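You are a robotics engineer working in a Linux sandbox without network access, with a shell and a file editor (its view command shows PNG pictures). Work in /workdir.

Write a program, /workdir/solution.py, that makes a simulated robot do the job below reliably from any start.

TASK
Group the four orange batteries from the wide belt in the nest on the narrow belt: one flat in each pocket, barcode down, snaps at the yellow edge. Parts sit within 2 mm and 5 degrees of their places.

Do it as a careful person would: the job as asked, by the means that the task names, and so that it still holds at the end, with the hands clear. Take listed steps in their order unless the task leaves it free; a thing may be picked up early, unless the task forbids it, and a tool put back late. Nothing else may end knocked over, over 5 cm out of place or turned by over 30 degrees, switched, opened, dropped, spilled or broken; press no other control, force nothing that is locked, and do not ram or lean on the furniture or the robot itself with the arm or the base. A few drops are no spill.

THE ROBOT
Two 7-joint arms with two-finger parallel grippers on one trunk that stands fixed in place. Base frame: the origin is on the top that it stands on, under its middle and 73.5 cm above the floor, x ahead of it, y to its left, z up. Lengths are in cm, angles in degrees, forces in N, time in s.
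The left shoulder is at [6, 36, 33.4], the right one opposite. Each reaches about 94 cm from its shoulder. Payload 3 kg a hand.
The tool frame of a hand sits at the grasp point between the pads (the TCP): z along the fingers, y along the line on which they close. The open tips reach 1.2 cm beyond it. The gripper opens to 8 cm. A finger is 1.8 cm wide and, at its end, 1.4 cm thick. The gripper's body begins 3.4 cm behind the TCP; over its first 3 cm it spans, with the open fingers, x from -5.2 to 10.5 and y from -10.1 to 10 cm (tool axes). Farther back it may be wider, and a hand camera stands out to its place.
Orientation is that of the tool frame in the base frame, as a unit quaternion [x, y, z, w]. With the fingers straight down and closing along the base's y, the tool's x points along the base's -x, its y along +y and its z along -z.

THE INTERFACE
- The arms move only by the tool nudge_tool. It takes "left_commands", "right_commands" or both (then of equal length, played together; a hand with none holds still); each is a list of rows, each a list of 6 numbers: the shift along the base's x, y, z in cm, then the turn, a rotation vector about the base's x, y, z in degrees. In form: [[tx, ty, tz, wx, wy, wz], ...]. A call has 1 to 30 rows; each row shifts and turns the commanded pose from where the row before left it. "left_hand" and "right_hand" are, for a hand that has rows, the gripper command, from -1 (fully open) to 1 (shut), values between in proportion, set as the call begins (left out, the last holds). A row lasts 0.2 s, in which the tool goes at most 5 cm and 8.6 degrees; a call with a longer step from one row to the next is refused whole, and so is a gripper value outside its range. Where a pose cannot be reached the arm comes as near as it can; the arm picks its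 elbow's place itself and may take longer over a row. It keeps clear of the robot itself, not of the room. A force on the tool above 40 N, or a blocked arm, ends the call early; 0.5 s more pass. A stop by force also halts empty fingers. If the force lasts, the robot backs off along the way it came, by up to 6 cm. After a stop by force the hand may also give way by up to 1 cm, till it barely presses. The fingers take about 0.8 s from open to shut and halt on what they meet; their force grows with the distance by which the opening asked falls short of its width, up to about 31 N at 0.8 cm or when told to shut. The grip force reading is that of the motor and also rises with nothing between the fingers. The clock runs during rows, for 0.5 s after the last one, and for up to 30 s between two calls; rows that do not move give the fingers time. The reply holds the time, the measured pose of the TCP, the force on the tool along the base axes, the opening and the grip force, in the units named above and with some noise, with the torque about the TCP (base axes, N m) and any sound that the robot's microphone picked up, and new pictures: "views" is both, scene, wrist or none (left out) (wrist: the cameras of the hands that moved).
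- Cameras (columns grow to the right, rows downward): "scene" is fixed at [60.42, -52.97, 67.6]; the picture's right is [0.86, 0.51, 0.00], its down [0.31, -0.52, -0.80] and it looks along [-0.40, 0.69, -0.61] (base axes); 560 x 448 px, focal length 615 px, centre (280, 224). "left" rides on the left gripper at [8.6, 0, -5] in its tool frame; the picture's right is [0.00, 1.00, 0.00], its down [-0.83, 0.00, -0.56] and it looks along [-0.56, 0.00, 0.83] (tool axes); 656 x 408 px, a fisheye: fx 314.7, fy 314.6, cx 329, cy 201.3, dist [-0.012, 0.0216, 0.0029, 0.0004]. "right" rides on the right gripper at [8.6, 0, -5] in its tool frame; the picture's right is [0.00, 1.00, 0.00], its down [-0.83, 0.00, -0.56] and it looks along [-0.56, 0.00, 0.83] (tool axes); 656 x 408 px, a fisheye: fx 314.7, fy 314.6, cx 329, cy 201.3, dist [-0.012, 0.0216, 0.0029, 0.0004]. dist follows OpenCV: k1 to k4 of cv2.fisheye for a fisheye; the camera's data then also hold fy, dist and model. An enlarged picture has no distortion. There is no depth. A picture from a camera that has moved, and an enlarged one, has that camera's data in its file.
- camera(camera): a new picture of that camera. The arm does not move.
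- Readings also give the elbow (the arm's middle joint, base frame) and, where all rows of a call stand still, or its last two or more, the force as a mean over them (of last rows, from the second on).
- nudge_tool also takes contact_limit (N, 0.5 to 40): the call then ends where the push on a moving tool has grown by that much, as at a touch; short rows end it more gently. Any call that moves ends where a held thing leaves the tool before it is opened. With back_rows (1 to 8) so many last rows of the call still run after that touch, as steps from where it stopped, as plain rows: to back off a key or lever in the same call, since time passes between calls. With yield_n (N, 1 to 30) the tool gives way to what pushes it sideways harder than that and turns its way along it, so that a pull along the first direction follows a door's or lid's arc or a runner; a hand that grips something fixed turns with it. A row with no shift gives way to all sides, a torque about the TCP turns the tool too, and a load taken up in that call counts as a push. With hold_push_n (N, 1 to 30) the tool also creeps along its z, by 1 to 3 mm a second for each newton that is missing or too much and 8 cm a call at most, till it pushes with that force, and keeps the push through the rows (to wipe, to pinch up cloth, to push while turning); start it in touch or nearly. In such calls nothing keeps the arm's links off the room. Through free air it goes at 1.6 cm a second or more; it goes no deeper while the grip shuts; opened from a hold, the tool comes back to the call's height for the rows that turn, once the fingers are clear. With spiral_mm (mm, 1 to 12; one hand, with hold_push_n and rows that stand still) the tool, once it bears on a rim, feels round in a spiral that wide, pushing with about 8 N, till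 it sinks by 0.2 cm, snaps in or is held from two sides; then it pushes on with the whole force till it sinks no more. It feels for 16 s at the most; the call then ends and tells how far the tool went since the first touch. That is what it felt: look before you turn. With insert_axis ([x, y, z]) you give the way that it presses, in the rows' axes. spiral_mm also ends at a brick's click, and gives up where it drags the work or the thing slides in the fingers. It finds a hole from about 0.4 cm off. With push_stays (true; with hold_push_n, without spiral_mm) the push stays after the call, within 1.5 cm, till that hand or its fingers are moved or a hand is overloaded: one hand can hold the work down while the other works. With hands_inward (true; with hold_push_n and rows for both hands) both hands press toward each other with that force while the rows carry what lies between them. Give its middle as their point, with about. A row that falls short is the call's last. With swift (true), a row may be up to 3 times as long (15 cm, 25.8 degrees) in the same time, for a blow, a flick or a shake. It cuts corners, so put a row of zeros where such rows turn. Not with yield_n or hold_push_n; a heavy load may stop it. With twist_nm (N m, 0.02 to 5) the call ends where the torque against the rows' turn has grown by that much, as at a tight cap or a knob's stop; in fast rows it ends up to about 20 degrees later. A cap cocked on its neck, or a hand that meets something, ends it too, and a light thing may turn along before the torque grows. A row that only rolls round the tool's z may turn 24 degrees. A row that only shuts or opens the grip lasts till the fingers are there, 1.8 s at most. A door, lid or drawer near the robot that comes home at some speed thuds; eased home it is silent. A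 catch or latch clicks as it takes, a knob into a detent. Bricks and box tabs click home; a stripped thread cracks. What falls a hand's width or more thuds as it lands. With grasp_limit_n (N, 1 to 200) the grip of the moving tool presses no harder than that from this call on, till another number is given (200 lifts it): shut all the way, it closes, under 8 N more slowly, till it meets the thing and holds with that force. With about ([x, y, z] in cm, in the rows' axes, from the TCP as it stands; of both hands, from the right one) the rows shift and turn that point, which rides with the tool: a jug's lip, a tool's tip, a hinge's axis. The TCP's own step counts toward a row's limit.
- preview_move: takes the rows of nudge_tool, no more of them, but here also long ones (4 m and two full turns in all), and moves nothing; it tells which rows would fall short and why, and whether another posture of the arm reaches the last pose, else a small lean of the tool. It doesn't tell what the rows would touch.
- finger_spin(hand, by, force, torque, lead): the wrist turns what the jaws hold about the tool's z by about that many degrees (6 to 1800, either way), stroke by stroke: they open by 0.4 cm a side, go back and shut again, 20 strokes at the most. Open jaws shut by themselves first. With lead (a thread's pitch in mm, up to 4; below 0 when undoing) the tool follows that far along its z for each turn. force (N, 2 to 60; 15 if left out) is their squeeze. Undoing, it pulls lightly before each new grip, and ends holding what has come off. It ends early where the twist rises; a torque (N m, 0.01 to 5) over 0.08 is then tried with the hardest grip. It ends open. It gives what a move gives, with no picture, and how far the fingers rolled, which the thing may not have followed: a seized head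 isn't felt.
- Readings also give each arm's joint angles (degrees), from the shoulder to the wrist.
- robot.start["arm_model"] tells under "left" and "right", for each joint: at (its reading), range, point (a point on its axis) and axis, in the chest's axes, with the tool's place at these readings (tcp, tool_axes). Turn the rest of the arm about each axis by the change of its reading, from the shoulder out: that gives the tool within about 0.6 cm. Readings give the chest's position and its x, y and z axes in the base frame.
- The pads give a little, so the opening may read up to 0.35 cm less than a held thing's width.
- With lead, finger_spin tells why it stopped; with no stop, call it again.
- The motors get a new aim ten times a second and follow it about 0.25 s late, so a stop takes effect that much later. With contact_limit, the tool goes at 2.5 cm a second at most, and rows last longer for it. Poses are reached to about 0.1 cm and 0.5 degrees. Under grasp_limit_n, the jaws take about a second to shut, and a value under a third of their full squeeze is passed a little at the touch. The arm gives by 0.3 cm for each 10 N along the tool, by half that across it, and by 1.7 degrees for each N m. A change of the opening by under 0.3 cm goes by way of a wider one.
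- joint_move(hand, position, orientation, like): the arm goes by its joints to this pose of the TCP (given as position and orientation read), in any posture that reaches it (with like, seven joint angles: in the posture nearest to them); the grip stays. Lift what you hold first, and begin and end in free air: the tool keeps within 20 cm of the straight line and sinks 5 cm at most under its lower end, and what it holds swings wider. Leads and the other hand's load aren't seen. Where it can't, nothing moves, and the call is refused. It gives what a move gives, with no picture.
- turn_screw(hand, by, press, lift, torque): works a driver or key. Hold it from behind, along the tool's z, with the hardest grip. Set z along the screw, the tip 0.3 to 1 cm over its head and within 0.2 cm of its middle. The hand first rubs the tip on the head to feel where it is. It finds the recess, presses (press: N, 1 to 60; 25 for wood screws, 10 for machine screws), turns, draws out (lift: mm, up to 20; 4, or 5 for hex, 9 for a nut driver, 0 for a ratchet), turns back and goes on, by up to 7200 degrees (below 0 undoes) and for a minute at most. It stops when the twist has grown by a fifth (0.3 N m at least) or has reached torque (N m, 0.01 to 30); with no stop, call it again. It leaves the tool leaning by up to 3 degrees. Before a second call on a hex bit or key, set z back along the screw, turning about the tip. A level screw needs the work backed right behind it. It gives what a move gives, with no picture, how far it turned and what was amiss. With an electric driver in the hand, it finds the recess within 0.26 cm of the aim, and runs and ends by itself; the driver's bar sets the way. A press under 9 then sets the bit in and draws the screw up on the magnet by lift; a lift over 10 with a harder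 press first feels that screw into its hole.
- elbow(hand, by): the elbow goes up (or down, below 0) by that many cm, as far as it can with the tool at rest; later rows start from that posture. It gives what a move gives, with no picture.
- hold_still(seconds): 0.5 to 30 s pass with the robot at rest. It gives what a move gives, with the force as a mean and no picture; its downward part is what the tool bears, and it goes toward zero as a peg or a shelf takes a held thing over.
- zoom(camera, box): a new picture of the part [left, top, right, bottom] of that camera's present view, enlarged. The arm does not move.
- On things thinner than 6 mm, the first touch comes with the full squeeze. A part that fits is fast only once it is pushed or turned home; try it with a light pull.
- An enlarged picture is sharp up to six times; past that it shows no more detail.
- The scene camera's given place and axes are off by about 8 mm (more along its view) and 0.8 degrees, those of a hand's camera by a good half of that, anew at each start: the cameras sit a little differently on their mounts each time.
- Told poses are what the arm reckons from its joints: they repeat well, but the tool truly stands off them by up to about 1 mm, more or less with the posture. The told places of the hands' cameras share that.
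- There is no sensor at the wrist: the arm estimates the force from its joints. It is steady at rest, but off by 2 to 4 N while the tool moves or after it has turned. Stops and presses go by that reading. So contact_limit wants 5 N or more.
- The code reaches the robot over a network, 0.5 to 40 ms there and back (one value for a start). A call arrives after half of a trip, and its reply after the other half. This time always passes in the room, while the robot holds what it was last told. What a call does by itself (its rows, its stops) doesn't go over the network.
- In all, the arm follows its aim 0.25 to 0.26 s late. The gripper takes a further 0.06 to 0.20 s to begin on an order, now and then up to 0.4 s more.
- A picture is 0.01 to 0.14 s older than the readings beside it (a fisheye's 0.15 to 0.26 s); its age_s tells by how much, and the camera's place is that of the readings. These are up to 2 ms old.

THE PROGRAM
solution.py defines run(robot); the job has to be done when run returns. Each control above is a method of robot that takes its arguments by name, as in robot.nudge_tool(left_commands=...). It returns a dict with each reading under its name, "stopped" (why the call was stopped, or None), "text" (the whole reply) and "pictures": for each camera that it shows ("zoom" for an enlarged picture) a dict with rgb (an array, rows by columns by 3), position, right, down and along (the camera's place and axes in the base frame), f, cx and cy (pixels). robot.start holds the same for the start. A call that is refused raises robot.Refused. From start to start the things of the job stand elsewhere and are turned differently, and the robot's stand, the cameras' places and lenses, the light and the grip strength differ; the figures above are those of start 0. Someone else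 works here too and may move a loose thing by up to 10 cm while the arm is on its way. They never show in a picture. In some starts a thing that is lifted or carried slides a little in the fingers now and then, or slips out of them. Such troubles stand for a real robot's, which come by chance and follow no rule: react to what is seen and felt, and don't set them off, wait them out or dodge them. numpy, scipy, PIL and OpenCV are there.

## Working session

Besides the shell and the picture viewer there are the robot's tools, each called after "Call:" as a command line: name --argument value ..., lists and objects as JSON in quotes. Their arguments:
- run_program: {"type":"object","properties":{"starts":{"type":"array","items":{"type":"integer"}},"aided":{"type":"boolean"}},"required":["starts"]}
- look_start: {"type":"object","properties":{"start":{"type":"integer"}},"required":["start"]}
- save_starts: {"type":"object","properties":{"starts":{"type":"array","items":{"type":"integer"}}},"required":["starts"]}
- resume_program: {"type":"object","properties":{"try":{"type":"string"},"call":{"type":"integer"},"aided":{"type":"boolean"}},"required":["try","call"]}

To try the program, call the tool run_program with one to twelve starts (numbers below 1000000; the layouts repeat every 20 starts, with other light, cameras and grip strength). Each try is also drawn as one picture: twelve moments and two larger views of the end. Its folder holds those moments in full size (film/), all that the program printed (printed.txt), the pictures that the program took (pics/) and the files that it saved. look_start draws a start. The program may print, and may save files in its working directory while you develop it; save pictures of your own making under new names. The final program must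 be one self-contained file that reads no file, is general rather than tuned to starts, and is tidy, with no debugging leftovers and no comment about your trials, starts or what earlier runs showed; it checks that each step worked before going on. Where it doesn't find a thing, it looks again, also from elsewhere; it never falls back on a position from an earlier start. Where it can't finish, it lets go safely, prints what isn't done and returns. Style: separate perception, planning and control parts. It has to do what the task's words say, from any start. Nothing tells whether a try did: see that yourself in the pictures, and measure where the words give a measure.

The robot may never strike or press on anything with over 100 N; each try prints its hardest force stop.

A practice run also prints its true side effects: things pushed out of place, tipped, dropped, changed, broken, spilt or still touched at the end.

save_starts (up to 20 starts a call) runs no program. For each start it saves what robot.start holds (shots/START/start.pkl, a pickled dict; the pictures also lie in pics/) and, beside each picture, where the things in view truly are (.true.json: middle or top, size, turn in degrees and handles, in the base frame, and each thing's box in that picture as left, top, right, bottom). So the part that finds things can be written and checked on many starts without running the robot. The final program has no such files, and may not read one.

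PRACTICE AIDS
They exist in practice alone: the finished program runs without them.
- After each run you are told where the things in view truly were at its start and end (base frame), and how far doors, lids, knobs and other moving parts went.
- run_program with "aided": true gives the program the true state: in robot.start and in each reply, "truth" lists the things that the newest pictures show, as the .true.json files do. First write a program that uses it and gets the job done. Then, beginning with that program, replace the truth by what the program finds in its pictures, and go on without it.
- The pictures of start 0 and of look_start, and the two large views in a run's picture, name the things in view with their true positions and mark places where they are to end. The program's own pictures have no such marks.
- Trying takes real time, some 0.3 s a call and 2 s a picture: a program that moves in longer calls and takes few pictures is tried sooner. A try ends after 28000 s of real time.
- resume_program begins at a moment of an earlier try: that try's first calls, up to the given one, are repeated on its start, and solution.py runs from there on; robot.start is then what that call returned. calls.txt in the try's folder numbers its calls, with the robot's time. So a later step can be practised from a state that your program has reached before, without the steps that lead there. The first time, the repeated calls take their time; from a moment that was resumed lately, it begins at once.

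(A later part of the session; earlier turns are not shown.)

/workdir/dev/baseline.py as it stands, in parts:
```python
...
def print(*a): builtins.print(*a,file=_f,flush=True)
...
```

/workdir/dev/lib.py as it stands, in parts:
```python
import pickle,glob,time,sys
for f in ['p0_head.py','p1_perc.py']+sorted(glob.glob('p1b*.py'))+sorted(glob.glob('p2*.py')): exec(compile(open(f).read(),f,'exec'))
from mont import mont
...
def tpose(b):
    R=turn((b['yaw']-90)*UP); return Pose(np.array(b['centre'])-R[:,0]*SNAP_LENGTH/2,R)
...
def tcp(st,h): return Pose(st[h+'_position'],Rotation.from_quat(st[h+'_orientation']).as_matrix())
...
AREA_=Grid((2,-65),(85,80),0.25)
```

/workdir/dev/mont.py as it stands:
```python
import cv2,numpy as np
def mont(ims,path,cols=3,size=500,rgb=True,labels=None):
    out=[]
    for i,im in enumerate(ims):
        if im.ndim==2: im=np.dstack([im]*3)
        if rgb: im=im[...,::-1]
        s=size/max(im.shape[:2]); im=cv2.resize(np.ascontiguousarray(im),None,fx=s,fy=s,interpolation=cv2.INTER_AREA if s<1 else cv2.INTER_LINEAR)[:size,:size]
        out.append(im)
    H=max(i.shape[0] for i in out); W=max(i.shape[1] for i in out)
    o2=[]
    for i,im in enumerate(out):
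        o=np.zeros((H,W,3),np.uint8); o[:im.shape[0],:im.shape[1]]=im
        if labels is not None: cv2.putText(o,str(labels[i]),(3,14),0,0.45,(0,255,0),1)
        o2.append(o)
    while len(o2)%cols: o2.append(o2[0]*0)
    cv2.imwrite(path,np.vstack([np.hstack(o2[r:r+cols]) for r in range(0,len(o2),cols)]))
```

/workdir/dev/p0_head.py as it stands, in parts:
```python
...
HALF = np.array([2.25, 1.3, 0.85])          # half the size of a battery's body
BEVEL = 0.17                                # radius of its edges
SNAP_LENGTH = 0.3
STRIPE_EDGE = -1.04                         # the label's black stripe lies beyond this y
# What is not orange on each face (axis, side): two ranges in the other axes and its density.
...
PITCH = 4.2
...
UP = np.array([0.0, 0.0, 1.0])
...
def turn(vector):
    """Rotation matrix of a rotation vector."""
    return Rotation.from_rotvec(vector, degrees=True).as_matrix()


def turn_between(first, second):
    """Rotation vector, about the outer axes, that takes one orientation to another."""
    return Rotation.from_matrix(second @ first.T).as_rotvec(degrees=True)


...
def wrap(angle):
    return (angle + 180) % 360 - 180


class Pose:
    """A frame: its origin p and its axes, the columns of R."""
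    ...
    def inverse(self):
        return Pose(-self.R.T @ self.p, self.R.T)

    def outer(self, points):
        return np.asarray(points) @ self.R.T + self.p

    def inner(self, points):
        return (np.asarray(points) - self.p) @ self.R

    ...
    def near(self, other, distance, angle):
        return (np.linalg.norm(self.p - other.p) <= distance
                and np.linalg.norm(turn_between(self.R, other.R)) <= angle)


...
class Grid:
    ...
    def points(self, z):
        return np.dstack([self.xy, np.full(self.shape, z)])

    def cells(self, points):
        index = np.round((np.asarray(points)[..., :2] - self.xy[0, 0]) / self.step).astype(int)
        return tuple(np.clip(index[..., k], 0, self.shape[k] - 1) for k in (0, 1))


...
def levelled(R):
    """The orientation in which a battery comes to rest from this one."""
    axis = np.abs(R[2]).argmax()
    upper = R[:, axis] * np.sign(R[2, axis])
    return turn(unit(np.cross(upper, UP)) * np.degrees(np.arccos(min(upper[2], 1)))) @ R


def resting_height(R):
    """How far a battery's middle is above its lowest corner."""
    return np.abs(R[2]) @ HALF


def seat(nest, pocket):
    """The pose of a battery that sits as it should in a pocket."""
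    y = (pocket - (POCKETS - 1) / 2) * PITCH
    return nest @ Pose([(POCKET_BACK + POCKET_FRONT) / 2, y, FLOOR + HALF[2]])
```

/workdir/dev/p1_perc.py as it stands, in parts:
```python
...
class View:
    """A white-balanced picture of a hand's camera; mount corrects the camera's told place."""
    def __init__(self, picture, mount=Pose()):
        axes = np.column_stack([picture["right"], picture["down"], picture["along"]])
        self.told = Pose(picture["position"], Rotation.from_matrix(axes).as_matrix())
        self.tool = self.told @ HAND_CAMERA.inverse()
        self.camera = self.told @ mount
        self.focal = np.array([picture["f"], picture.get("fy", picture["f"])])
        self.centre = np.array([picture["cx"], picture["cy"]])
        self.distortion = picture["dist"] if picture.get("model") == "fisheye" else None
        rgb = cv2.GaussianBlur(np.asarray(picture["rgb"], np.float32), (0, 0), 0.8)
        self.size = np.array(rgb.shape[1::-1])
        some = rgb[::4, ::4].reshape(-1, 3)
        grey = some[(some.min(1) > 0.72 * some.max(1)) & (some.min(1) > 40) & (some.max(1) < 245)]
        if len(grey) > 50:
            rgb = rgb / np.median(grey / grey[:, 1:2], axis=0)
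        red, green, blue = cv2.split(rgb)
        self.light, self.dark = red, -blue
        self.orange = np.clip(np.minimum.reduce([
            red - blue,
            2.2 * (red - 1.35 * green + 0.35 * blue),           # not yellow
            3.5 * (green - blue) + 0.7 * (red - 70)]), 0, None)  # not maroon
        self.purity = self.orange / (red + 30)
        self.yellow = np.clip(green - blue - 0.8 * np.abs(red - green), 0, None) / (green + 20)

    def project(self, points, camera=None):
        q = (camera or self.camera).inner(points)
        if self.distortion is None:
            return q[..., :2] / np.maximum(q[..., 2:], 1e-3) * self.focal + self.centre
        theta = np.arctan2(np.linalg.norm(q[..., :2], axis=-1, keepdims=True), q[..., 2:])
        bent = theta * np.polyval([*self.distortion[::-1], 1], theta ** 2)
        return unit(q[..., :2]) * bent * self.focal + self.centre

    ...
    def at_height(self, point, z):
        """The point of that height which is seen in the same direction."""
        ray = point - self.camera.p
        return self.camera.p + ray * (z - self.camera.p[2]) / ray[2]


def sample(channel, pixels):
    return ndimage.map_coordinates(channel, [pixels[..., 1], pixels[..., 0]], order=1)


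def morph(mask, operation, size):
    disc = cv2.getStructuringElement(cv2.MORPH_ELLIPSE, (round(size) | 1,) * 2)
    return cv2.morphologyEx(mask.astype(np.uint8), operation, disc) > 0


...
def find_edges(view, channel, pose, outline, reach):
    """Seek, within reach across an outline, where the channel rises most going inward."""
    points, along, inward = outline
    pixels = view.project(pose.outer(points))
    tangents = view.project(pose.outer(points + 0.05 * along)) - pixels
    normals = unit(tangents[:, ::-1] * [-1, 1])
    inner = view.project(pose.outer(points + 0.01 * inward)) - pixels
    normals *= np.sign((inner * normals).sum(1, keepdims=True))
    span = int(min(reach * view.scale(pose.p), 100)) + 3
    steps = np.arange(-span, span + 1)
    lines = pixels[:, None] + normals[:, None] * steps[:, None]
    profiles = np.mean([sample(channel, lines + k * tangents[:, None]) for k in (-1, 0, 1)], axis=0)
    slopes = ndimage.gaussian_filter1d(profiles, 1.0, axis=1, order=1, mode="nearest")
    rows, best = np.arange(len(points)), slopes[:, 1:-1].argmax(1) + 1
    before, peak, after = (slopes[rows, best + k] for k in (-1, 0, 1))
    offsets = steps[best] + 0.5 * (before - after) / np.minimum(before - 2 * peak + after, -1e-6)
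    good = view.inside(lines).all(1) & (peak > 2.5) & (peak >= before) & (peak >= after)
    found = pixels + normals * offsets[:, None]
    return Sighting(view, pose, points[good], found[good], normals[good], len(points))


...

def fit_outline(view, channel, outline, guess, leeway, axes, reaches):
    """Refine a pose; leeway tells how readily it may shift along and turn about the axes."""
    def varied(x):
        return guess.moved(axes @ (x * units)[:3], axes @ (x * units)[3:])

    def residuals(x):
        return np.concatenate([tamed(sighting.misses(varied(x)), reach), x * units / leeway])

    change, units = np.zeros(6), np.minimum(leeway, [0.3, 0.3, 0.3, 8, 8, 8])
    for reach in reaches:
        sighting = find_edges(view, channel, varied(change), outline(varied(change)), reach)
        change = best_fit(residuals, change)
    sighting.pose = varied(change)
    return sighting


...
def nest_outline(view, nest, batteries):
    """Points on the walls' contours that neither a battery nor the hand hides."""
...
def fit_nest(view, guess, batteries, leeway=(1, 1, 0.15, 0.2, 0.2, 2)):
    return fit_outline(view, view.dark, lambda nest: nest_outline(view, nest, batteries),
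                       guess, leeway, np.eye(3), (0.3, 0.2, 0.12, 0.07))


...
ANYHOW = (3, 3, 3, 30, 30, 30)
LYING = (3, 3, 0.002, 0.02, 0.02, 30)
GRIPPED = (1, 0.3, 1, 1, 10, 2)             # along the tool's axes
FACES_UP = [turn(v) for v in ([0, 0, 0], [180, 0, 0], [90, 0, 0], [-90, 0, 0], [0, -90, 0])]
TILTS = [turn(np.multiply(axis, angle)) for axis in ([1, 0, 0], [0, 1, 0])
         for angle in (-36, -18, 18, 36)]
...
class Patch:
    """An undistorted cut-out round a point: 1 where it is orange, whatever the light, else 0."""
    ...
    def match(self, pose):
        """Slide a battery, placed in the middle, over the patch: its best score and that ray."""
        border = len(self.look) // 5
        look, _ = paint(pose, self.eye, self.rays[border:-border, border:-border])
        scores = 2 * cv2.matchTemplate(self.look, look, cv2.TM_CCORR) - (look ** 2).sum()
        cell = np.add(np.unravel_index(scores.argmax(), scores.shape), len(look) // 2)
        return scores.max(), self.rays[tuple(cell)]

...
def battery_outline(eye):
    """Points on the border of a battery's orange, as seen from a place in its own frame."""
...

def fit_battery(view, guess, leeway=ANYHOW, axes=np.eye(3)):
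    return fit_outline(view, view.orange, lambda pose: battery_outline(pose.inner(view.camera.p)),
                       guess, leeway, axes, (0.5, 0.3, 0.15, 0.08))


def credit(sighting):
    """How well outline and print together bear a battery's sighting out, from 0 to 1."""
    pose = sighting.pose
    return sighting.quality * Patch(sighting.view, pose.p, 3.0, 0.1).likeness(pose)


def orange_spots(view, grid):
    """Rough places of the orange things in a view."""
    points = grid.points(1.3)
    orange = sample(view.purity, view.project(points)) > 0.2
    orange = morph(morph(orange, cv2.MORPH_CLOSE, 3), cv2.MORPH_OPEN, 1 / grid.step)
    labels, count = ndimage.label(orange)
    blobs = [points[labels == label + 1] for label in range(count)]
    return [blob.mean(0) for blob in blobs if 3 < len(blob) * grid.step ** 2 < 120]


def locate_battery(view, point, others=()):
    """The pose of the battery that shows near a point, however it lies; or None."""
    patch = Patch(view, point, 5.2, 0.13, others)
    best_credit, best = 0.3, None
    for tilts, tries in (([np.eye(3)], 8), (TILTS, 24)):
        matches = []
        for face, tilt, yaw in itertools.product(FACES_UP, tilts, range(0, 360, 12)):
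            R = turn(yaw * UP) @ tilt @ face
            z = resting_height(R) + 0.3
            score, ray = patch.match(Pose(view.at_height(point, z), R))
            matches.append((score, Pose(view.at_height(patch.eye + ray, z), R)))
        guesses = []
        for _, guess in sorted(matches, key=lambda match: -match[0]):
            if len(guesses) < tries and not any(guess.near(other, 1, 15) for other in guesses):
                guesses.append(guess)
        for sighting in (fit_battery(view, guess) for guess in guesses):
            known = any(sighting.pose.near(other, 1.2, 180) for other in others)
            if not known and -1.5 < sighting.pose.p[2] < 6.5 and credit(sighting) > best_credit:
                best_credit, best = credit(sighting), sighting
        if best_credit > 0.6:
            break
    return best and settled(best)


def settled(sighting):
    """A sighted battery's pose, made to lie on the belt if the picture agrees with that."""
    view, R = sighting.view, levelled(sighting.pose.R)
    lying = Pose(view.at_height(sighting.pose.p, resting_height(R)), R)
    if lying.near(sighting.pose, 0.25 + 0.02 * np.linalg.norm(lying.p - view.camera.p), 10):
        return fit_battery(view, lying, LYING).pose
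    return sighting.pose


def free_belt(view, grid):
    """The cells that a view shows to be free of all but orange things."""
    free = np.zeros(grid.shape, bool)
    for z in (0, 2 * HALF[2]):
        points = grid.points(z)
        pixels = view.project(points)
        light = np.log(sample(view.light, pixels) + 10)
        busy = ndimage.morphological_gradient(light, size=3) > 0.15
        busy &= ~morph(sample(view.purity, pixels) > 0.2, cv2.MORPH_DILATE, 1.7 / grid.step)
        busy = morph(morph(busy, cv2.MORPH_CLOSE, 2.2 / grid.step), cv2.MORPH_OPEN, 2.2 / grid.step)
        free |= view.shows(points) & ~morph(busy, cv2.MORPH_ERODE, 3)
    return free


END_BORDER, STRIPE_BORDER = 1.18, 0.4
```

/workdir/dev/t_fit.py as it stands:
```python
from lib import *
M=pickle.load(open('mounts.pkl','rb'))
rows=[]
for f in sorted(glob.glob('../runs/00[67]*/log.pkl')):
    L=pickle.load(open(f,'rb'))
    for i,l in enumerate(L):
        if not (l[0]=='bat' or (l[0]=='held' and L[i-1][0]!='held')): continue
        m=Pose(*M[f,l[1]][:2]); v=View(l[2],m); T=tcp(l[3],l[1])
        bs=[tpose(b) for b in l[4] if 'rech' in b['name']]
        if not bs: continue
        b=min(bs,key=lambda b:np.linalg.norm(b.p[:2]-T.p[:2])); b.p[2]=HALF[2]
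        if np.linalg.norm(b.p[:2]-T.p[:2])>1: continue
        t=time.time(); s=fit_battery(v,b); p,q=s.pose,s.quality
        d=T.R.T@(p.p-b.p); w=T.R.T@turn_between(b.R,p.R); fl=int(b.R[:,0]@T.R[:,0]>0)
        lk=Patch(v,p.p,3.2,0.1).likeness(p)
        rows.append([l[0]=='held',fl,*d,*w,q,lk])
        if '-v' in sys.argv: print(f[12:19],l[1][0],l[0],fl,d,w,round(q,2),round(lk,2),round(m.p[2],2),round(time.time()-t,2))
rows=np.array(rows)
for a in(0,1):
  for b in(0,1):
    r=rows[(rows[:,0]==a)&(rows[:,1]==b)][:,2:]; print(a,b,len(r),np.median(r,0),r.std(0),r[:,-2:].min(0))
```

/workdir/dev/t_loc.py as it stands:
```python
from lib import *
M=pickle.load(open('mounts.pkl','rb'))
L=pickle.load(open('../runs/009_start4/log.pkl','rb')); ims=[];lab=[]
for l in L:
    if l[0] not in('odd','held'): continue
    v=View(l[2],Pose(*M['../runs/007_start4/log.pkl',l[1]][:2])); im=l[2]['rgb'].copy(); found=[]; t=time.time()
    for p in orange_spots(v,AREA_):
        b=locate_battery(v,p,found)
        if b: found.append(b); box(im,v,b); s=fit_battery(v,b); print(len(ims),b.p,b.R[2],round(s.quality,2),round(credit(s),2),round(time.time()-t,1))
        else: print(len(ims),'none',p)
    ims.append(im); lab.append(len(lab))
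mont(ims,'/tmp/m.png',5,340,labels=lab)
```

```bash
cd /workdir/dev; python - <<'E'
s=open('p1_perc.py').read()
a=s.index("        self.orange = np.clip(np.minimum.reduce"); b=s.index("        self.yellow =")
s=s[:a]+'''        orange = np.clip(np.minimum.reduce([
            red - blue,
            2.2 * (red - 1.35 * green + 0.35 * blue),               # not yellow
            3.5 * (green - blue) + 0.7 * (red - 70)]), 0, None)     # not maroon
        self.orange, self.purity = 300 * orange / (red + 100), orange / (red + 30)
'''+s[b:]
s=s.replace("morph(morph(orange, cv2.MORPH_CLOSE, 3), cv2.MORPH_OPEN, 1 / grid.step)","morph(morph(orange, cv2.MORPH_CLOSE, 1.7 / grid.step), cv2.MORPH_OPEN, 1 / grid.step)")
s=s.replace("border = len(self.look) // 5","border = len(self.look) // 4")
a=s.index("def locate_battery"); b=s.index("def free_belt")
s=s[:a]+'''def settled(sighting):
    """A battery's sighting, made to lie on the belt if the picture agrees with that."""
    view, R = sighting.view, levelled(sighting.pose.R)
    lying = Pose(view.at_height(sighting.pose.p, resting_height(R)), R)
    if lying.near(sighting.pose, 0.15 + 0.02 * np.linalg.norm(lying.p - view.camera.p), 10):
        return fit_battery(view, lying, LYING)
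    return sighting


def battery_guesses(view, patch, point, attitude):
    """The two best-matching poses, end for end, of a battery that is turned about the vertical."""
    z, matches = resting_height(attitude) + 0.3, []
    for yaw in range(0, 360, 10):
        R = turn(yaw * UP) @ attitude
        score, ray = patch.match(Pose(view.at_height(point, z), R))
        matches.append((score, yaw, Pose(view.at_height(patch.eye + ray, z), R)))
    best = max(matches)
    return [best, max(match for match in matches if abs(wrap(match[1] - best[1])) > 100)]


def locate_battery(view, point, others=()):
    """The pose of a battery other than the known ones near a point, however it lies; or None."""
    patch = Patch(view, point, 6.0, 0.14, others)
    if (patch.look > 0.5).sum() * 0.14 ** 2 < 2:
        return None
    best_credit, best = 0.3, None
    for tilts in ([np.eye(3)], TILTS):
        guesses = [guess for face, tilt in itertools.product(FACES_UP, tilts)
                   for guess in battery_guesses(view, patch, point, tilt @ face)]
        for _, _, guess in sorted(guesses, key=lambda guess: -guess[0])[:30]:
            sighting = settled(fit_battery(view, guess))
            pose = sighting.pose
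            gap = pose.p[2] - resting_height(pose.R)
            if -1 < gap < 3.5 and not any(pose.near(other, 1.5, 180) for other in others):
                worth = credit(sighting) * (1 if on_belt(pose) else 0.8)
                if worth > best_credit:
                    best_credit, best = worth, pose
        if best_credit > 0.52:
            break
    return best


'''+s[b:]
s=s.replace("return sighting.quality * Patch(","return sighting.quality ** 2 * Patch(")
open('p1_perc.py','w').write(s)
s=open('p0_head.py').read()
s=s.replace('''def seat(nest''','''def on_belt(battery):
    return abs(battery.p[2] - resting_height(levelled(battery.R))) < 0.05


def seat(nest''')
open('p0_head.py','w').write(s)
E
python t_model.py | head -5 | tail -1; python t_fit.py; python t_loc.py
```

```text
40.4 [2.25, 1.3, 0.85, 0.187, -1.044, 1.233] [0.0, 0.0, 0.0, 0.004, 0.001, 0.038]
0 0 39 [ 0.06  0.   -0.02 -0.33  0.38  0.06  1.    0.81] [0.07 0.07 0.04 0.22 0.44 0.34 0.   0.05] [0.99 0.69]
0 1 14 [ 0.07  0.03 -0.03 -0.06  0.25  0.16  1.    0.95] [0.06 0.05 0.05 0.24 0.38 0.27 0.   0.03] [1.   0.85]
1 0 36 [ 0.06  0.02  0.01  0.12 -0.04  0.25  0.93  0.83] [0.07 0.08 0.03 0.25 0.38 0.3  0.05 0.11] [0.82 0.5 ]
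1 1 13 [-0.    0.05  0.03 -0.19 -0.2  -0.06  0.88  0.94] [0.18 0.05 0.05 0.26 2.76 0.4  0.06 0.26] [0.78 0.  ]
0 [34.19 -5.81  0.85] [-0.  0.  1.] 0.99 0.81 0.4
2 [38.11 -5.7   1.3 ] [-0. -1. -0.] 1.0 0.54 0.3
3 [38.05 -5.72  1.3 ] [-0. -1. -0.] 0.99 0.73 0.5
4 [38.24 -6.54  2.94] [ 0.08 -1.   -0.01] 1.0 0.66 0.4
6 none [35.69 -5.39  1.3 ]
10 [30.6  -5.93  1.3 ] [-0. -1. -0.] 0.99 0.81 0.4
12 [37.91 -5.81  0.85] [-0.  0. -1.] 1.0 0.91 0.4
13 [37.91 -5.85  0.85] [ 0. -0. -1.] 0.93 0.76 0.4
14 [37.9  -5.94  0.85] [ 0. -0. -1.] 0.99 0.91 0.4
15 [49.86 -6.81  2.26] [-0.62 -0.    0.78] 1.0 0.8 0.4
16 [49.88 -6.83  2.09] [-0.6   0.02  0.8 ] 1.0 0.8 2.1
17 [49.87 -7.07  2.54] [-0.62 -0.01  0.78] 1.0 0.69 0.4
18 [52.48  1.67  2.63] [-0.15  0.    0.99] 0.97 0.57 0.4
19 [52.48  1.57  2.4 ] [-0.2  -0.    0.98] 0.96 0.85 0.4
20 [52.64  1.49  2.74] [-0.19 -0.01  0.98] 0.91 0.77 0.4
21 [38.   -2.03  1.86] [ 0.17 -0.98  0.04] 1.0 0.76 2.4
22 [38.17 -2.02  1.3 ] [-0. -1. -0.] 0.9 0.72 0.4
23 [38.21 -1.95  1.3 ] [ 0. -1. -0.] 0.79 0.39 2.3
```

```bash
cd /workdir/dev; sed -i 's/^STRIPE_EDGE = -1.04 /STRIPE_EDGE = -1.045/; s/^BEVEL = 0.17/BEVEL = 0.16/' p0_head.py; python - <<'E'
s=open('p1_perc.py').read()
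s=s.replace('''    profiles = np.mean([sample(channel, lines + k * tangents[:, None]) for k in (-1, 0, 1)], axis=0)
    slopes = ndimage.gaussian_filter1d(profiles, 1.0, axis=1, order=1, mode="nearest")
''','''    profiles = np.mean([sample(channel, lines + k * tangents[:, None])
                        for k in np.linspace(-12, 12, 7) * reach], axis=0)
    blur = max(1, span / 15)
    slopes = blur * ndimage.gaussian_filter1d(profiles, blur, axis=1, order=1, mode="nearest")
''').replace("END_BORDER, STRIPE_BORDER = 1.18","END_BORDER, STRIPE_BORDER = 1.22")
open('p1_perc.py','w').write(s)
E
python t_fit.py; python t_loc.py
cat > t_ins.py <<'E'
from lib import *
M=pickle.load(open('mounts.pkl','rb')); rows={}
for f in sorted(glob.glob('../runs/00[67]*/log.pkl')):
    L=pickle.load(open(f,'rb')); seated=[]
    for i,l in enumerate(L):
        if l[0] not in('held','over','in','done'): continue
        h=l[1]; m=Pose(*M[f,h][:2]); N=Pose(*M[f,h][2:]); v=View(l[2],m); T=tcp(l[3],h)
        if l[0]=='held' and L[i-1][0]!='held':
            b=min([tpose(b) for b in l[4] if 'rech' in b['name']] or [Pose()],key=lambda b:np.linalg.norm(b.p[:2]-T.p[:2])); G=T.inverse()@b; out=f[12:19]+' '+h[0]+str(int(G.R[0,0]>0))
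        if l[3][h+'_width']<2: continue
        if l[0]!='done':
            s=fit_battery(v,T@G,GRIPPED,T.R); G=T.inverse()@s.pose
        else: s=fit_battery(v,s.pose)
        if l[0]=='held': continue
        n=fit_nest(v,N,seated+[s.pose]); k=int(np.clip(round(n.pose.inner(s.pose.p)[1]/PITCH+1.5),0,3)); e=seat(n.pose,k).inverse()@s.pose
        w=turn_between(np.eye(3),e.R); rows.setdefault(l[0],[]).append([*e.p,*w,s.quality,n.quality,n.sought,*(n.pose.p-N.p)])
        out+=f' |{l[0]} {e.p} {w.round(1)} {s.quality:.2f} {n.quality:.2f}'
        if l[0]=='done':
            seated.append(s.pose)
            if '-v' in sys.argv: print(out)
for k,r in rows.items(): r=np.array(r); print(k,len(r)); print(np.array([np.median(r,0),r.std(0),r.min(0),r.max(0)]))
E
python t_ins.py
```

```text
0 0 39 [ 0.05  0.    0.01 -0.22  0.29  0.06  1.    0.81] [0.07 0.07 0.04 0.22 0.44 0.34 0.   0.05] [0.98 0.69]
0 1 14 [ 0.05  0.03  0.   -0.09  0.21  0.16  1.    0.95] [0.06 0.05 0.05 0.24 0.38 0.27 0.   0.03] [1.   0.85]
1 0 36 [ 0.04  0.02  0.03  0.21 -0.01  0.21  0.92  0.82] [0.07 0.08 0.03 0.26 0.38 0.3  0.05 0.12] [0.81 0.48]
1 1 13 [-0.03  0.05  0.03 -0.19 -0.22 -0.06  0.88  0.93] [0.08 0.05 0.05 0.13 0.44 0.22 0.05 0.25] [0.82 0.  ]
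0 [34.18 -5.81  0.85] [0. 0. 1.] 1.0 0.83 0.5
2 [38.11 -5.7   1.3 ] [-0. -1. -0.] 1.0 0.55 0.4
3 [38.05 -5.72  1.3 ] [-0. -1. -0.] 0.99 0.73 0.6
4 [38.23 -6.48  2.8 ] [ 0.07 -1.   -0.01] 1.0 0.67 0.5
6 none [35.69 -5.39  1.3 ]
10 [30.6  -5.93  1.3 ] [-0. -1. -0.] 0.99 0.8 0.5
12 [37.91 -5.82  0.85] [-0.  0. -1.] 1.0 0.91 0.5
13 [37.92 -5.85  0.85] [-0. -0. -1.] 0.88 0.64 0.5
14 [37.9  -5.94  0.85] [ 0. -0. -1.] 0.99 0.91 0.4
15 [49.86 -6.81  2.23] [-0.62 -0.    0.78] 1.0 0.8 0.4
16 [49.89 -6.82  2.08] [-0.61  0.01  0.8 ] 1.0 0.8 2.4
17 [49.87 -7.02  2.45] [-0.62 -0.01  0.78] 1.0 0.68 0.4
18 [52.47  1.69  2.62] [-0.15  0.03  0.99] 1.0 0.82 0.4
19 [52.5   1.58  2.37] [-0.19 -0.    0.98] 0.96 0.85 0.5
20 [52.63  1.51  2.69] [-0.19 -0.01  0.98] 0.94 0.81 0.4
21 [38.36 -2.05  1.76] [ 0.2  -0.97 -0.14] 1.0 0.62 0.4
22 [38.17 -2.03  1.3 ] [-0. -1. -0.] 0.9 0.71 0.5
23 [38.21 -1.95  1.3 ] [ 0. -1. -0.] 0.89 0.49 2.4
over 45
[[ -0.05  -0.02   1.78   0.15  -0.19  -0.01   0.91   0.98  86.     0.05  -0.01  -0.04]
 [  0.09   0.09   0.1    0.33   0.44   0.42   0.04   0.09  24.22   0.11   0.11   0.09]
 [ -0.32  -0.23   1.52  -0.68  -0.8   -1.19   0.81   0.58  39.    -0.12  -0.33  -0.44]
 [  0.19   0.16   1.96   0.77   1.     0.93   0.99   1.   132.     0.3    0.23   0.05]]
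in 45
[[ 0.49 -0.03 -0.05 -0.17  4.47 -0.66  0.69  0.91 43.    0.   -0.01 -0.04]
 [ 0.27  0.03  0.13  0.46  2.54  0.63  0.08  0.09 13.05  0.08  0.07  0.07]
 [-0.29 -0.1  -0.29 -1.13 -0.99 -1.86  0.62  0.57 21.   -0.14 -0.29 -0.13]
 [ 0.73  0.05  0.36  1.02  7.3   0.49  0.89  1.   69.    0.26  0.09  0.3 ]]
done 45
[[  0.01   0.01   0.32   0.45   8.64  -0.01   0.98   0.95 135.    -0.02  -0.01  -0.05]
 [  0.13   0.03   0.09   0.41   4.67   0.25   0.02   0.04  43.97   0.05   0.07   0.09]
 [ -0.19  -0.04   0.13  -0.33  -2.    -0.68   0.93   0.83  46.    -0.11  -0.24  -0.25]
 [  0.38   0.06   0.49   1.57  12.35   0.56   1.     1.   213.     0.09   0.14   0.18]]
```

```bash
cd /workdir/dev; python - <<'E'
s=open('p1_perc.py').read()
a=s.index("def fit_battery"); b=s.index("def credit")
s=s[:a]+'''def fit_battery(view, guess, leeway=ANYHOW, axes=np.eye(3), above=-np.inf):
    """Sight a battery near a guess; its outline under the given height counts as hidden."""
    def outline(pose):
        rows = battery_outline(pose.inner(view.camera.p))
        return rows[:, guess.outer(rows[0])[:, 2] > above]

    return fit_outline(view, view.orange, outline, guess, leeway, axes, (0.5, 0.3, 0.15, 0.08))


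'''+s[b:]
open('p1_perc.py','w').write(s)
s=open('t_ins.py').read()
s=s.replace("GRIPPED,T.R)","GRIPPED,T.R,2.1)").replace("fit_battery(v,s.pose)","fit_battery(v,s.pose,above=2.1)")
open('t_ins.py','w').write(s)
E
python t_ins.py -v
```

```text
start0/ l0 |over [-0.08  0.04  1.79] [ 0.3 -0.8  0. ] 0.92 0.99 |in [ 0.07  0.03 -0.01] [ 0.7 -1.1  0.2] 0.88 0.90 |done [-0.09  0.02  0.21] [ 1.2  1.5 -0. ] 1.00 0.98
start0/ r0 |over [ 0.02 -0.04  1.85] [0.  0.2 0.7] 0.90 0.99 |in [ 0.02 -0.03  0.01] [-0.2 -0.2  0.4] 0.85 1.00 |done [-0.22 -0.    0.44] [0.4 4.3 0.2] 0.99 0.99
start0/ r0 |over [-0.09  0.12  1.83] [ 0.   0.4 -0.5] 0.91 0.99 |in [ 0.   -0.    0.01] [ 1.1 -0.5 -0.2] 0.88 1.00 |done [-0.24  0.02  0.46] [ 2.   3.4 -0.5] 1.00 0.95
start1/ r0 |over [-0.32 -0.15  1.75] [ 0.   0.3 -0. ] 0.90 0.99 |in [ 0.03 -0.05  0.03] [-0.5 -0.3 -0.1] 0.90 0.95 |done [-0.18 -0.03  0.39] [ 0.3  3.2 -0.2] 1.00 0.97
start1/ l0 |over [-0.05  0.02  1.84] [ 0.2  0.5 -0.5] 0.92 1.00 |in [0.03 0.01 0.01] [ 0.6 -0.2 -0.2] 0.93 1.00 |done [-0.14  0.04  0.35] [2.1 1.9 0. ] 1.00 0.95
start1/ r1 |over [ 0.09 -0.02  1.91] [ 0.2 -0.3  0.7] 0.82 0.76 |in [ 0.06 -0.01  0.14] [-0.1 -0.5  0.2] 0.82 0.77 |done [ 0.22 -0.03  0.4 ] [-0.1 -1.4 -0.1] 1.00 0.80
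start12 l0 |over [-0.2  -0.06  1.7 ] [ 0.3 -0.4 -0.5] 0.92 0.94 |in [ 0.07  0.02 -0.02] [ 0.3 -0.7 -0.1] 0.90 0.90 |done [-0.08  0.03  0.2 ] [ 1.1  2.  -0.2] 1.00 0.99
start12 l0 |over [-0.1  -0.07  1.74] [ 0.6 -0.2 -0.4] 0.92 0.93 |in [ 0.02 -0.06  0.  ] [ 0.2 -0.2 -0.3] 0.87 1.00 |done [-0.12 -0.04  0.23] [ 0.5  2.3 -0.3] 1.00 1.00
start12 r1 |over [ 0.05 -0.11  1.82] [0.6 1.  0.3] 0.84 0.81 |in [0.02 0.   0.04] [0.7 0.7 0.2] 0.82 0.79 |done [0.16 0.02 0.32] [-0.1 -0.5  0. ] 1.00 0.89
start12 r0 |over [ 0.09 -0.11  1.94] [-0.1 -0.5 -0.3] 0.90 0.86 |in [0.2  0.01 0.37] [ 0.5 -1.5  0. ] 0.86 0.90 |done [-0.2   0.02  0.3 ] [1.3 1.7 0.1] 1.00 1.00
start13 l0 |over [-0.08 -0.09  1.72] [-0.1 -0.4  0.5] 0.90 0.91 |in [ 0.07  0.01 -0.02] [ 0.  -0.6  0.3] 0.88 0.90 |done [-0.05  0.01  0.17] [ 0.9  2.  -0.1] 1.00 0.98
start13 l1 |over [-0.16 -0.23  1.96] [-0.2  0.4  0.9] 0.85 0.64 |in [-0.07 -0.04  0.  ] [-0.3  0.2 -0.4] 0.88 0.92 |done [ 0.1  -0.01  0.23] [ 0.5 -0.7 -0.7] 1.00 0.90
start15 l0 |over [ 0.02 -0.02  1.84] [ 0.7 -0.3  0.1] 0.91 0.99 |in [ 0.06 -0.03  0.  ] [ 0.6 -0.1  0. ] 0.88 0.86 |done [-0.03 -0.03  0.13] [1.  1.1 0.1] 1.00 0.98
start15 l1 |over [-0.05 -0.19  1.68] [-0.1  1.   0.6] 0.88 0.57 |in [-0.02 -0.03 -0.02] [-0.1  0.7 -0.2] 0.85 0.81 |done [0.15 0.04 0.18] [ 0.  -0.3 -0.1] 1.00 0.90
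start15 l0 |over [-0.18  0.16  1.56] [-0.  -0.5 -0.9] 0.90 1.00 |in [0.06 0.05 0.02] [ 0.1 -0.5 -0.2] 0.88 0.98 |done [-0.05  0.05  0.18] [ 0.7  1.5 -0.1] 1.00 0.92
start16 r0 |over [-0.05 -0.06  1.78] [ 0.3  0.4 -0.2] 0.92 0.99 |in [-0.04 -0.02  0.03] [-0.1  0.3 -0.3] 0.87 1.00 |done [-0.19 -0.01  0.3 ] [1.2 2.8 0. ] 1.00 0.95
start18 l0 |over [-0.02  0.14  1.84] [ 0.4 -0.3  0. ] 0.92 0.99 |in [-0.04  0.06  0.01] [ 0.4 -0.5 -0. ] 0.88 0.89 |done [-0.14  0.06  0.14] [ 1.1  0.8 -0. ] 1.00 0.99
start18 l0 |over [0.17 0.08 1.92] [ 0.2 -0.2  0.2] 0.91 0.98 |in [ 0.18 -0.    0.37] [ 0.7 -0.8  0.3] 0.90 0.98 |done [-0.    0.    0.38] [ 0.6 -2.4  0.5] 1.00 0.98
start18 r0 |over [-0.02  0.07  1.71] [-0.3  0.   0.2] 0.91 0.98 |in [-0.    0.03  0.  ] [ 0.6 -0.3 -0.7] 0.91 0.98 |done [-0.15  0.04  0.27] [ 1.5  2.2 -0.6] 1.00 0.94
start18 r1 |over [-0.11  0.01  1.77] [-0.  -0.4  0.3] 0.89 0.79 |in [-0.01  0.03 -0.  ] [-0.2 -0.5  0.3] 0.89 0.57 |done [0.2  0.06 0.32] [ 0.2 -1.5  0. ] 1.00 1.00
start19 l0 |over [-0.05 -0.02  1.81] [ 0.2  0.1 -0.2] 0.94 1.00 |in [-0.   -0.05  0.05] [0.1 0.2 0.3] 0.90 0.97 |done [-0.15 -0.04  0.34] [1.2 3.6 0.3] 1.00 0.92
start19 l0 |over [-0.03 -0.06  1.79] [ 0.2  0.8 -0. ] 0.95 1.00 |in [-0.   -0.01  0.06] [1.5 0.1 0.2] 0.91 0.96 |done [-0.16  0.02  0.36] [2.  2.5 0. ] 1.00 0.94
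start19 r0 |over [ 0.11 -0.07  1.66] [ 0.2  0.6 -0.5] 0.99 1.00 |in [ 0.02 -0.03  0.03] [ 0.3  0.1 -0.1] 0.93 0.83 |done [-0.15  0.01  0.36] [ 1.2  3.3 -0.2] 1.00 1.00
start3/ r0 |over [-0.06 -0.04  1.67] [ 0.3 -0.5 -0. ] 0.98 0.99 |in [ 0.01 -0.05  0.05] [-0.2 -0.3 -0.5] 0.89 0.97 |done [-0.13  0.02  0.34] [ 0.7  2.9 -0.3] 1.00 0.99
start3/ r0 |over [-0.05 -0.05  1.52] [-0.1 -0.2  0.4] 0.95 0.99 |in [-0.    0.04  0.04] [ 0.3 -0.5 -0.2] 0.93 0.98 |done [-0.13  0.06  0.32] [ 1.1  3.  -0. ] 1.00 1.00
start4/ l0 |over [ 0.19 -0.03  1.89] [ 0.2 -0.2  0.3] 0.93 1.00 |in [-0.01 -0.03  0.07] [ 0.5 -1.1  0.3] 0.88 0.91 |done [-0.19 -0.02  0.38] [1.4 3.  0. ] 1.00 0.98
start4/ l1 |over [-0.   -0.07  1.71] [ 0.7 -0.4  0.6] 0.88 0.83 |in [ 0.02 -0.04  0.03] [1.  0.1 0.3] 0.88 0.77 |done [ 0.38 -0.04  0.48] [ 0.5 -1.6 -0. ] 0.99 0.87
start4/ l0 |over [-0.    0.06  1.77] [-0.5  0.  -0.4] 0.95 0.90 |in [-0.1  -0.02  0.06] [ 1.  -0.6 -0.7] 0.94 0.85 |done [-0.33  0.04  0.45] [ 1.5  3.1 -0.2] 1.00 0.89
start4/ r1 |over [-0.01  0.12  1.89] [ 0.7 -0.  -0.4] 0.86 0.75 |in [ 0.01 -0.   -0.  ] [ 0.5 -0.2  0.4] 0.86 0.73 |done [0.31 0.02 0.43] [-0.1 -1.1  0. ] 1.00 0.91
start5/ l0 |over [-0.01  0.03  1.72] [ 0.2 -0.7  0.1] 0.91 1.00 |in [ 0.08 -0.04 -0.01] [ 0.5 -1.1  0.4] 0.88 0.90 |done [-0.05 -0.03  0.15] [1.4 1.  0.2] 1.00 0.92
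start5/ l0 |over [-0.02 -0.02  1.76] [ 0.  -0.4 -0.6] 0.91 1.00 |in [ 0.01 -0.06  0.02] [-0.2 -0.9 -0.2] 0.89 0.95 |done [-0.13  0.05  0.19] [0.7 1.3 0. ] 1.00 0.95
start5/ l1 |over [ 0.09 -0.01  1.92] [-0.7 -0.3 -0.2] 0.89 0.88 |in [-0.02 -0.04  0.04] [-0.4  0.4 -0.2] 0.86 0.84 |done [ 0.18 -0.03  0.29] [-0.  -0.3 -0.4] 0.99 0.90
start5/ l0 |over [-0.06  0.12  1.9 ] [ 0.4 -0.7 -0.3] 0.91 1.00 |in [ 0.07 -0.    0.01] [ 0.5 -1.1  0.2] 0.89 0.80 |done [-0.11  0.03  0.27] [1.3 1.4 0. ] 1.00 0.97
start6/ l0 |over [ 0.02 -0.06  1.7 ] [-0.   0.4 -0.4] 0.90 0.99 |in [-0.04 -0.04 -0.01] [ 0.2 -1.1 -0.3] 0.86 0.97 |done [-0.26 -0.03  0.35] [ 0.9  2.  -0.4] 1.00 0.99
start6/ r1 |over [-0.11 -0.14  1.93] [ 0.4 -0.   0.2] 0.82 0.86 |in [0.07 0.02 0.05] [0.1 0.2 0.5] 0.84 0.88 |done [0.32 0.04 0.46] [ 0.1 -2.   0.3] 1.00 0.95
start6/ r0 |over [-0.06  0.07  1.93] [-0.6  0.5  0.1] 0.90 0.91 |in [-0.04 -0.    0.02] [ 0.8 -0.7  0.2] 0.90 0.84 |done [-0.23  0.04  0.34] [2.1 2.6 0.2] 1.00 0.88
start6/ r0 |over [-0.07  0.02  1.72] [-0.1 -0.1 -0.2] 0.90 0.96 |in [0.07 0.03 0.01] [ 0.1 -0.4  0.1] 0.88 0.77 |done [-0.13  0.04  0.34] [1.5 3.1 0.3] 1.00 0.89
start7/ l0 |over [-0.1   0.05  1.73] [ 0.4 -0.5  0.1] 0.91 0.99 |in [-0.04  0.06 -0.01] [ 0.4 -0.5  0.1] 0.87 1.00 |done [-0.15  0.06  0.16] [ 1.4  0.8 -0. ] 1.00 0.97
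start7/ l0 |over [-0.08  0.1   1.76] [ 0.8 -0.3 -0.1] 0.90 0.99 |in [-0.04  0.03  0.02] [ 0.1 -0.7  0.3] 0.86 1.00 |done [-0.16  0.05  0.2 ] [ 0.6  1.5 -0. ] 1.00 0.98
start7/ r1 |over [ 0.05 -0.13  1.84] [ 0.1 -0.5  0.1] 0.81 0.87 |in [-0.02 -0.04  0.02] [ 0.1 -0.5  0.2] 0.80 0.88 |done [ 0.21 -0.03  0.36] [-0.3 -1.5 -0.1] 1.00 0.90
start7/ r1 |over [-0.   -0.06  1.68] [ 0.1 -0.5  0.2] 0.81 0.80 |in [-0.29 -0.1  -0.29] [ 0.3 -0.7  0.4] 0.76 0.67 |done [0.18 0.04 0.31] [-0.3 -1.1  0.1] 1.00 0.90
start8/ l0 |over [ 0.11 -0.01  1.86] [ 0.3  0.  -0.3] 0.90 0.93 |in [0.02 0.02 0.03] [ 0.4 -0.9 -0.1] 0.88 0.97 |done [-0.12  0.02  0.3 ] [ 1.3  2.4 -0.2] 1.00 0.99
start8/ l1 |over [-0.06  0.05  1.73] [-0.5 -0.3  0.1] 0.85 0.81 |in [-0.02 -0.06  0.04] [ 0.2 -0.3  0.1] 0.86 0.88 |done [ 0.22 -0.03  0.41] [ 0.2 -1.9 -0.3] 1.00 0.87
start8/ r0 |over [-0.11 -0.09  1.89] [ 0.3 -0.  -0.5] 0.91 0.91 |in [-0.09  0.02  0.04] [ 1.  -0.8 -0.4] 0.86 0.98 |done [-0.26  0.03  0.38] [ 1.5  2.9 -0.4] 1.00 0.92
start8/ l0 |over [-0.03  0.12  1.75] [ 0.   0.3 -1.2] 0.95 1.00 |in [0.02 0.01 0.02] [ 0.4 -0.7 -0.5] 0.93 0.77 |done [-0.13  0.07  0.3 ] [ 1.5  2.5 -0. ] 1.00 0.89
over 45
[[ -0.05  -0.02   1.78   0.17  -0.19  -0.01   0.91   0.98  86.     0.05  -0.01  -0.04]
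 [  0.09   0.09   0.1    0.33   0.44   0.42   0.04   0.1   24.96   0.11   0.11   0.08]
 [ -0.32  -0.23   1.52  -0.69  -0.81  -1.18   0.81   0.57  39.    -0.12  -0.33  -0.44]
 [  0.19   0.16   1.96   0.77   1.     0.93   0.99   1.   132.     0.3    0.23   0.05]]
in 45
[[ 0.01 -0.    0.02  0.31 -0.5   0.03  0.88  0.9  42.    0.   -0.01 -0.05]
 [ 0.07  0.04  0.09  0.43  0.49  0.31  0.03  0.1  13.11  0.08  0.07  0.07]
 [-0.29 -0.1  -0.29 -0.53 -1.49 -0.72  0.76  0.57 21.   -0.14 -0.29 -0.13]
 [ 0.2   0.06  0.37  1.48  0.73  0.49  0.94  1.   67.    0.26  0.09  0.3 ]]
done 45
[[ -0.13   0.02   0.32   1.02   1.66  -0.02   1.     0.95 135.    -0.03  -0.01  -0.05]
 [  0.18   0.03   0.1    0.67   1.8    0.24   0.     0.05  43.35   0.05   0.07   0.09]
 [ -0.33  -0.04   0.13  -0.33  -2.41  -0.67   0.99   0.8   52.    -0.11  -0.24  -0.25]
 [  0.38   0.07   0.48   2.14   4.26   0.55   1.     1.   213.     0.09   0.14   0.17]]
```

```bash
cd /workdir/dev; cp p1_perc.py /tmp/p1.bak; sed -i 's|300 \* orange / (red + 100), |orange, |' p1_perc.py; python t_ins.py | tail -5; cp /tmp/p1.bak p1_perc.py
cat > t0.py <<'E'
from lib import *
M=pickle.load(open('mounts.pkl','rb'))
f='../runs/007_start4/log.pkl'; L=pickle.load(open(f,'rb')); ims=[]
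for i,l in enumerate(L):
    if l[0]!='done': continue
    h=l[1]; v=View(l[2],Pose(*M[f,h][:2])); T=tcp(l[3],h); N=Pose(*M[f,h][2:])
    b=min([seat(N,k) for k in range(4)],key=lambda b:abs(b.p[1]-T.p[1]))
    s=fit_battery(v,b,LYING,above=2.1); c=v.project(s.pose.p).astype(int); o=c-[80,120]
    im=cv2.resize(l[2]['rgb'][o[1]:o[1]+220,o[0]:o[0]+160],None,fx=4,fy=4,interpolation=cv2.INTER_NEAREST)
    for P,col in((s.pixels[1::2],(0,0,255)),(v.project(s.pose.outer(s.points[::2])),(0,255,0))):
        for u in P: cv2.circle(im,tuple(np.round((u-o+.5)*4-.5).astype(int).tolist()),2,col,-1)
    ims.append(im)
mont(ims[:2],'/tmp/m.png',2,880)
E
python t0.py
```

```text
done 45
[[ -0.03   0.02   0.14   0.72   0.29   0.     1.     0.97 135.    -0.02  -0.01  -0.05]
 [  0.09   0.03   0.07   0.48   1.04   0.25   0.01   0.04  44.31   0.05   0.07   0.09]
 [ -0.18  -0.04   0.02  -0.29  -3.74  -0.7    0.97   0.88  47.    -0.11  -0.24  -0.25]
 [  0.19   0.07   0.27   1.51   2.36   0.64   1.     1.   213.     0.09   0.14   0.18]]
```

View /tmp/m.png

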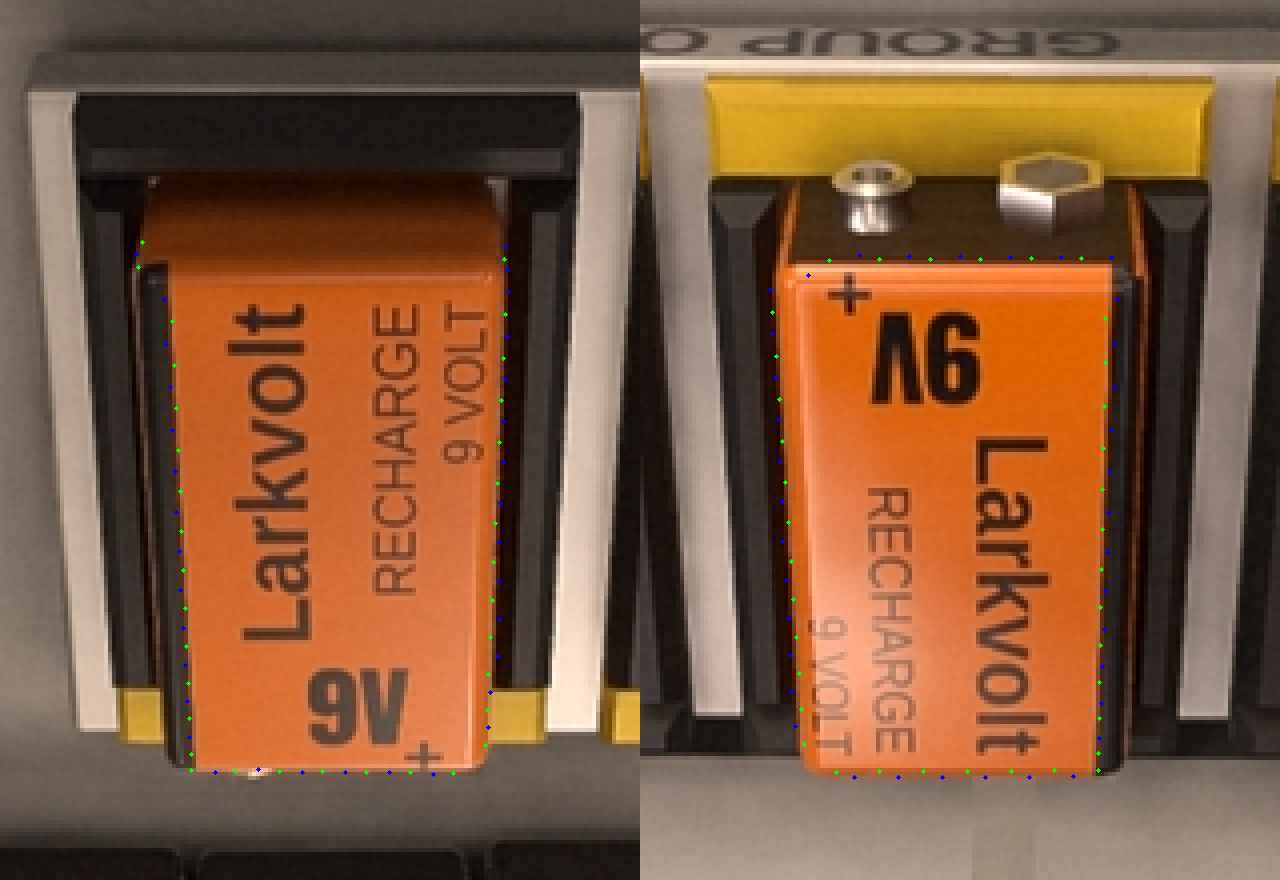

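```bash
cd /workdir/dev; python - <<'E'
s=open('p1_perc.py').read()
s=s.replace("300 * orange / (red + 100), ","orange, ")
s=s.replace('''def fit_outline(view, channel, outline, guess, leeway, axes, reaches):
    """Refine a pose; leeway tells how readily it may shift along and turn about the axes."""''','''def fit_outline(view, stages, outline, guess, leeway, axes=np.eye(3)):
    """Refine a pose in stages, each a channel and a reach.

    leeway tells how readily the pose may shift along the axes and turn about them.
    """''')
s=s.replace('''    for reach in reaches:
        sighting = find''','''    for channel, reach in stages:
        sighting = find''')
s=s.replace('''    return fit_outline(view, view.dark, lambda nest: nest_outline(view, nest, batteries),
                       guess, leeway, np.eye(3), (0.3, 0.2, 0.12, 0.07))''','''    stages = [(view.dark, reach) for reach in (0.3, 0.2, 0.12, 0.07)]
    return fit_outline(view, stages, lambda nest: nest_outline(view, nest, batteries), guess, leeway)''')
s=s.replace('''    return fit_outline(view, view.orange, outline, guess, leeway, axes, (0.5, 0.3, 0.15, 0.08))''','''    even = 200 * view.purity
    stages = [(even, 0.5), (even, 0.3), (view.orange, 0.15), (view.orange, 0.08)]
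    return fit_outline(view, stages, outline, guess, leeway, axes)''')
open('p1_perc.py','w').write(s)
E
python t_fit.py; python t_ins.py; python t_loc.py | tail -17
cat > t0.py <<'E'
from lib import *
ims=[]
for f in sorted(glob.glob('../runs/007*/log.pkl'))[:8]:
    l=pickle.load(open(f,'rb'))[0]; v=View(l[2]); px=v.project(AREA_.points(0.9)).astype(np.float32)
    im=cv2.remap(l[2]['rgb'],px[...,0],px[...,1],1); fr=free_belt(v,AREA_); im[~fr,2]=255
    for p in orange_spots(v,AREA_): cv2.circle(im,[int(c) for c in AREA_.cells(p)[::-1]],14,(0,255,0))
    ims.append(im)
mont(ims,'/tmp/m.png',2,700)
E
python t0.py
```

```text
0 0 39 [ 0.04  0.    0.03 -0.09 -0.07  0.06  1.    0.82] [0.07 0.07 0.04 0.19 0.42 0.34 0.   0.05] [1.   0.69]
0 1 14 [ 0.01  0.03  0.04 -0.08  0.13  0.17  1.    0.95] [0.06 0.05 0.05 0.23 0.37 0.26 0.   0.03] [1.   0.85]
1 0 36 [ 0.03  0.02  0.03  0.2  -0.06  0.17  0.9   0.82] [0.07 0.08 0.03 0.24 0.38 0.29 0.06 0.12] [0.73 0.48]
1 1 13 [-0.04  0.04  0.04 -0.14 -0.25 -0.02  0.88  0.93] [0.08 0.05 0.04 0.16 0.44 0.23 0.05 0.25] [0.82 0.  ]
over 45
[[ -0.03  -0.02   1.77   0.07  -0.17   0.02   0.9    0.99  84.     0.06  -0.01  -0.04]
 [  0.09   0.09   0.1    0.3    0.41   0.41   0.02   0.1   24.69   0.11   0.11   0.08]
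 [ -0.31  -0.23   1.52  -0.65  -0.71  -1.16   0.84   0.59  40.    -0.12  -0.33  -0.44]
 [  0.2    0.16   1.95   0.7    0.96   0.87   0.98   1.   132.     0.3    0.23   0.05]]
in 45
[[ 0.02 -0.    0.01  0.29 -0.47  0.03  0.88  0.92 42.    0.   -0.01 -0.05]
 [ 0.08  0.04  0.09  0.35  0.46  0.29  0.02  0.1  12.93  0.08  0.07  0.07]
 [-0.3  -0.1  -0.29 -0.35 -1.44 -0.68  0.84  0.57 21.   -0.14 -0.29 -0.13]
 [ 0.21  0.06  0.37  1.18  0.72  0.47  0.94  1.   68.    0.26  0.09  0.3 ]]
done 45
[[ -0.02   0.02   0.14   0.74   0.34   0.     1.     0.97 135.    -0.02  -0.01  -0.05]
 [  0.09   0.03   0.07   0.51   1.13   0.25   0.     0.04  44.31   0.05   0.07   0.09]
 [ -0.18  -0.04   0.01  -0.28  -4.07  -0.7    0.97   0.88  47.    -0.11  -0.24  -0.25]
 [  0.19   0.06   0.27   2.24   2.61   0.66   1.     1.   213.     0.09   0.14   0.18]]
2 [38.12 -5.7   1.3 ] [ 0. -1. -0.] 1.0 0.56 0.4
3 [38.05 -5.72  1.3 ] [-0. -1. -0.] 0.99 0.72 0.5
4 [38.21 -6.3   2.45] [ 0.05 -1.   -0.01] 1.0 0.63 2.4
6 none [35.69 -5.39  1.3 ]
10 [30.6  -5.93  1.3 ] [-0. -1. -0.] 0.99 0.81 0.6
12 [37.91 -5.82  0.85] [ 0.  0. -1.] 1.0 0.91 0.6
13 [37.92 -5.85  0.85] [-0.  0. -1.] 0.86 0.63 0.6
14 [37.91 -5.94  0.85] [-0. -0. -1.] 0.99 0.91 0.5
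15 [49.86 -6.81  2.12] [-0.61 -0.    0.79] 1.0 0.82 0.5
16 [49.9  -6.81  2.05] [-0.61  0.01  0.79] 1.0 0.8 2.5
17 [49.85 -6.95  2.27] [-0.61 -0.01  0.79] 1.0 0.68 0.5
18 [52.46  1.62  2.68] [-0.11 -0.07  0.99] 1.0 0.85 0.4
19 [52.52  1.6   2.33] [-0.19 -0.01  0.98] 0.96 0.85 0.5
20 [52.62  1.56  2.57] [-0.2  -0.01  0.98] 0.93 0.8 0.5
21 [38.04 -2.13  0.7 ] [-0.09  0.99  0.08] 0.92 0.65 2.7
22 [38.18 -2.03  1.3 ] [ 0. -1. -0.] 0.9 0.7 0.5
23 [38.21 -1.96  1.3 ] [ 0. -1. -0.] 0.97 0.59 0.5
```

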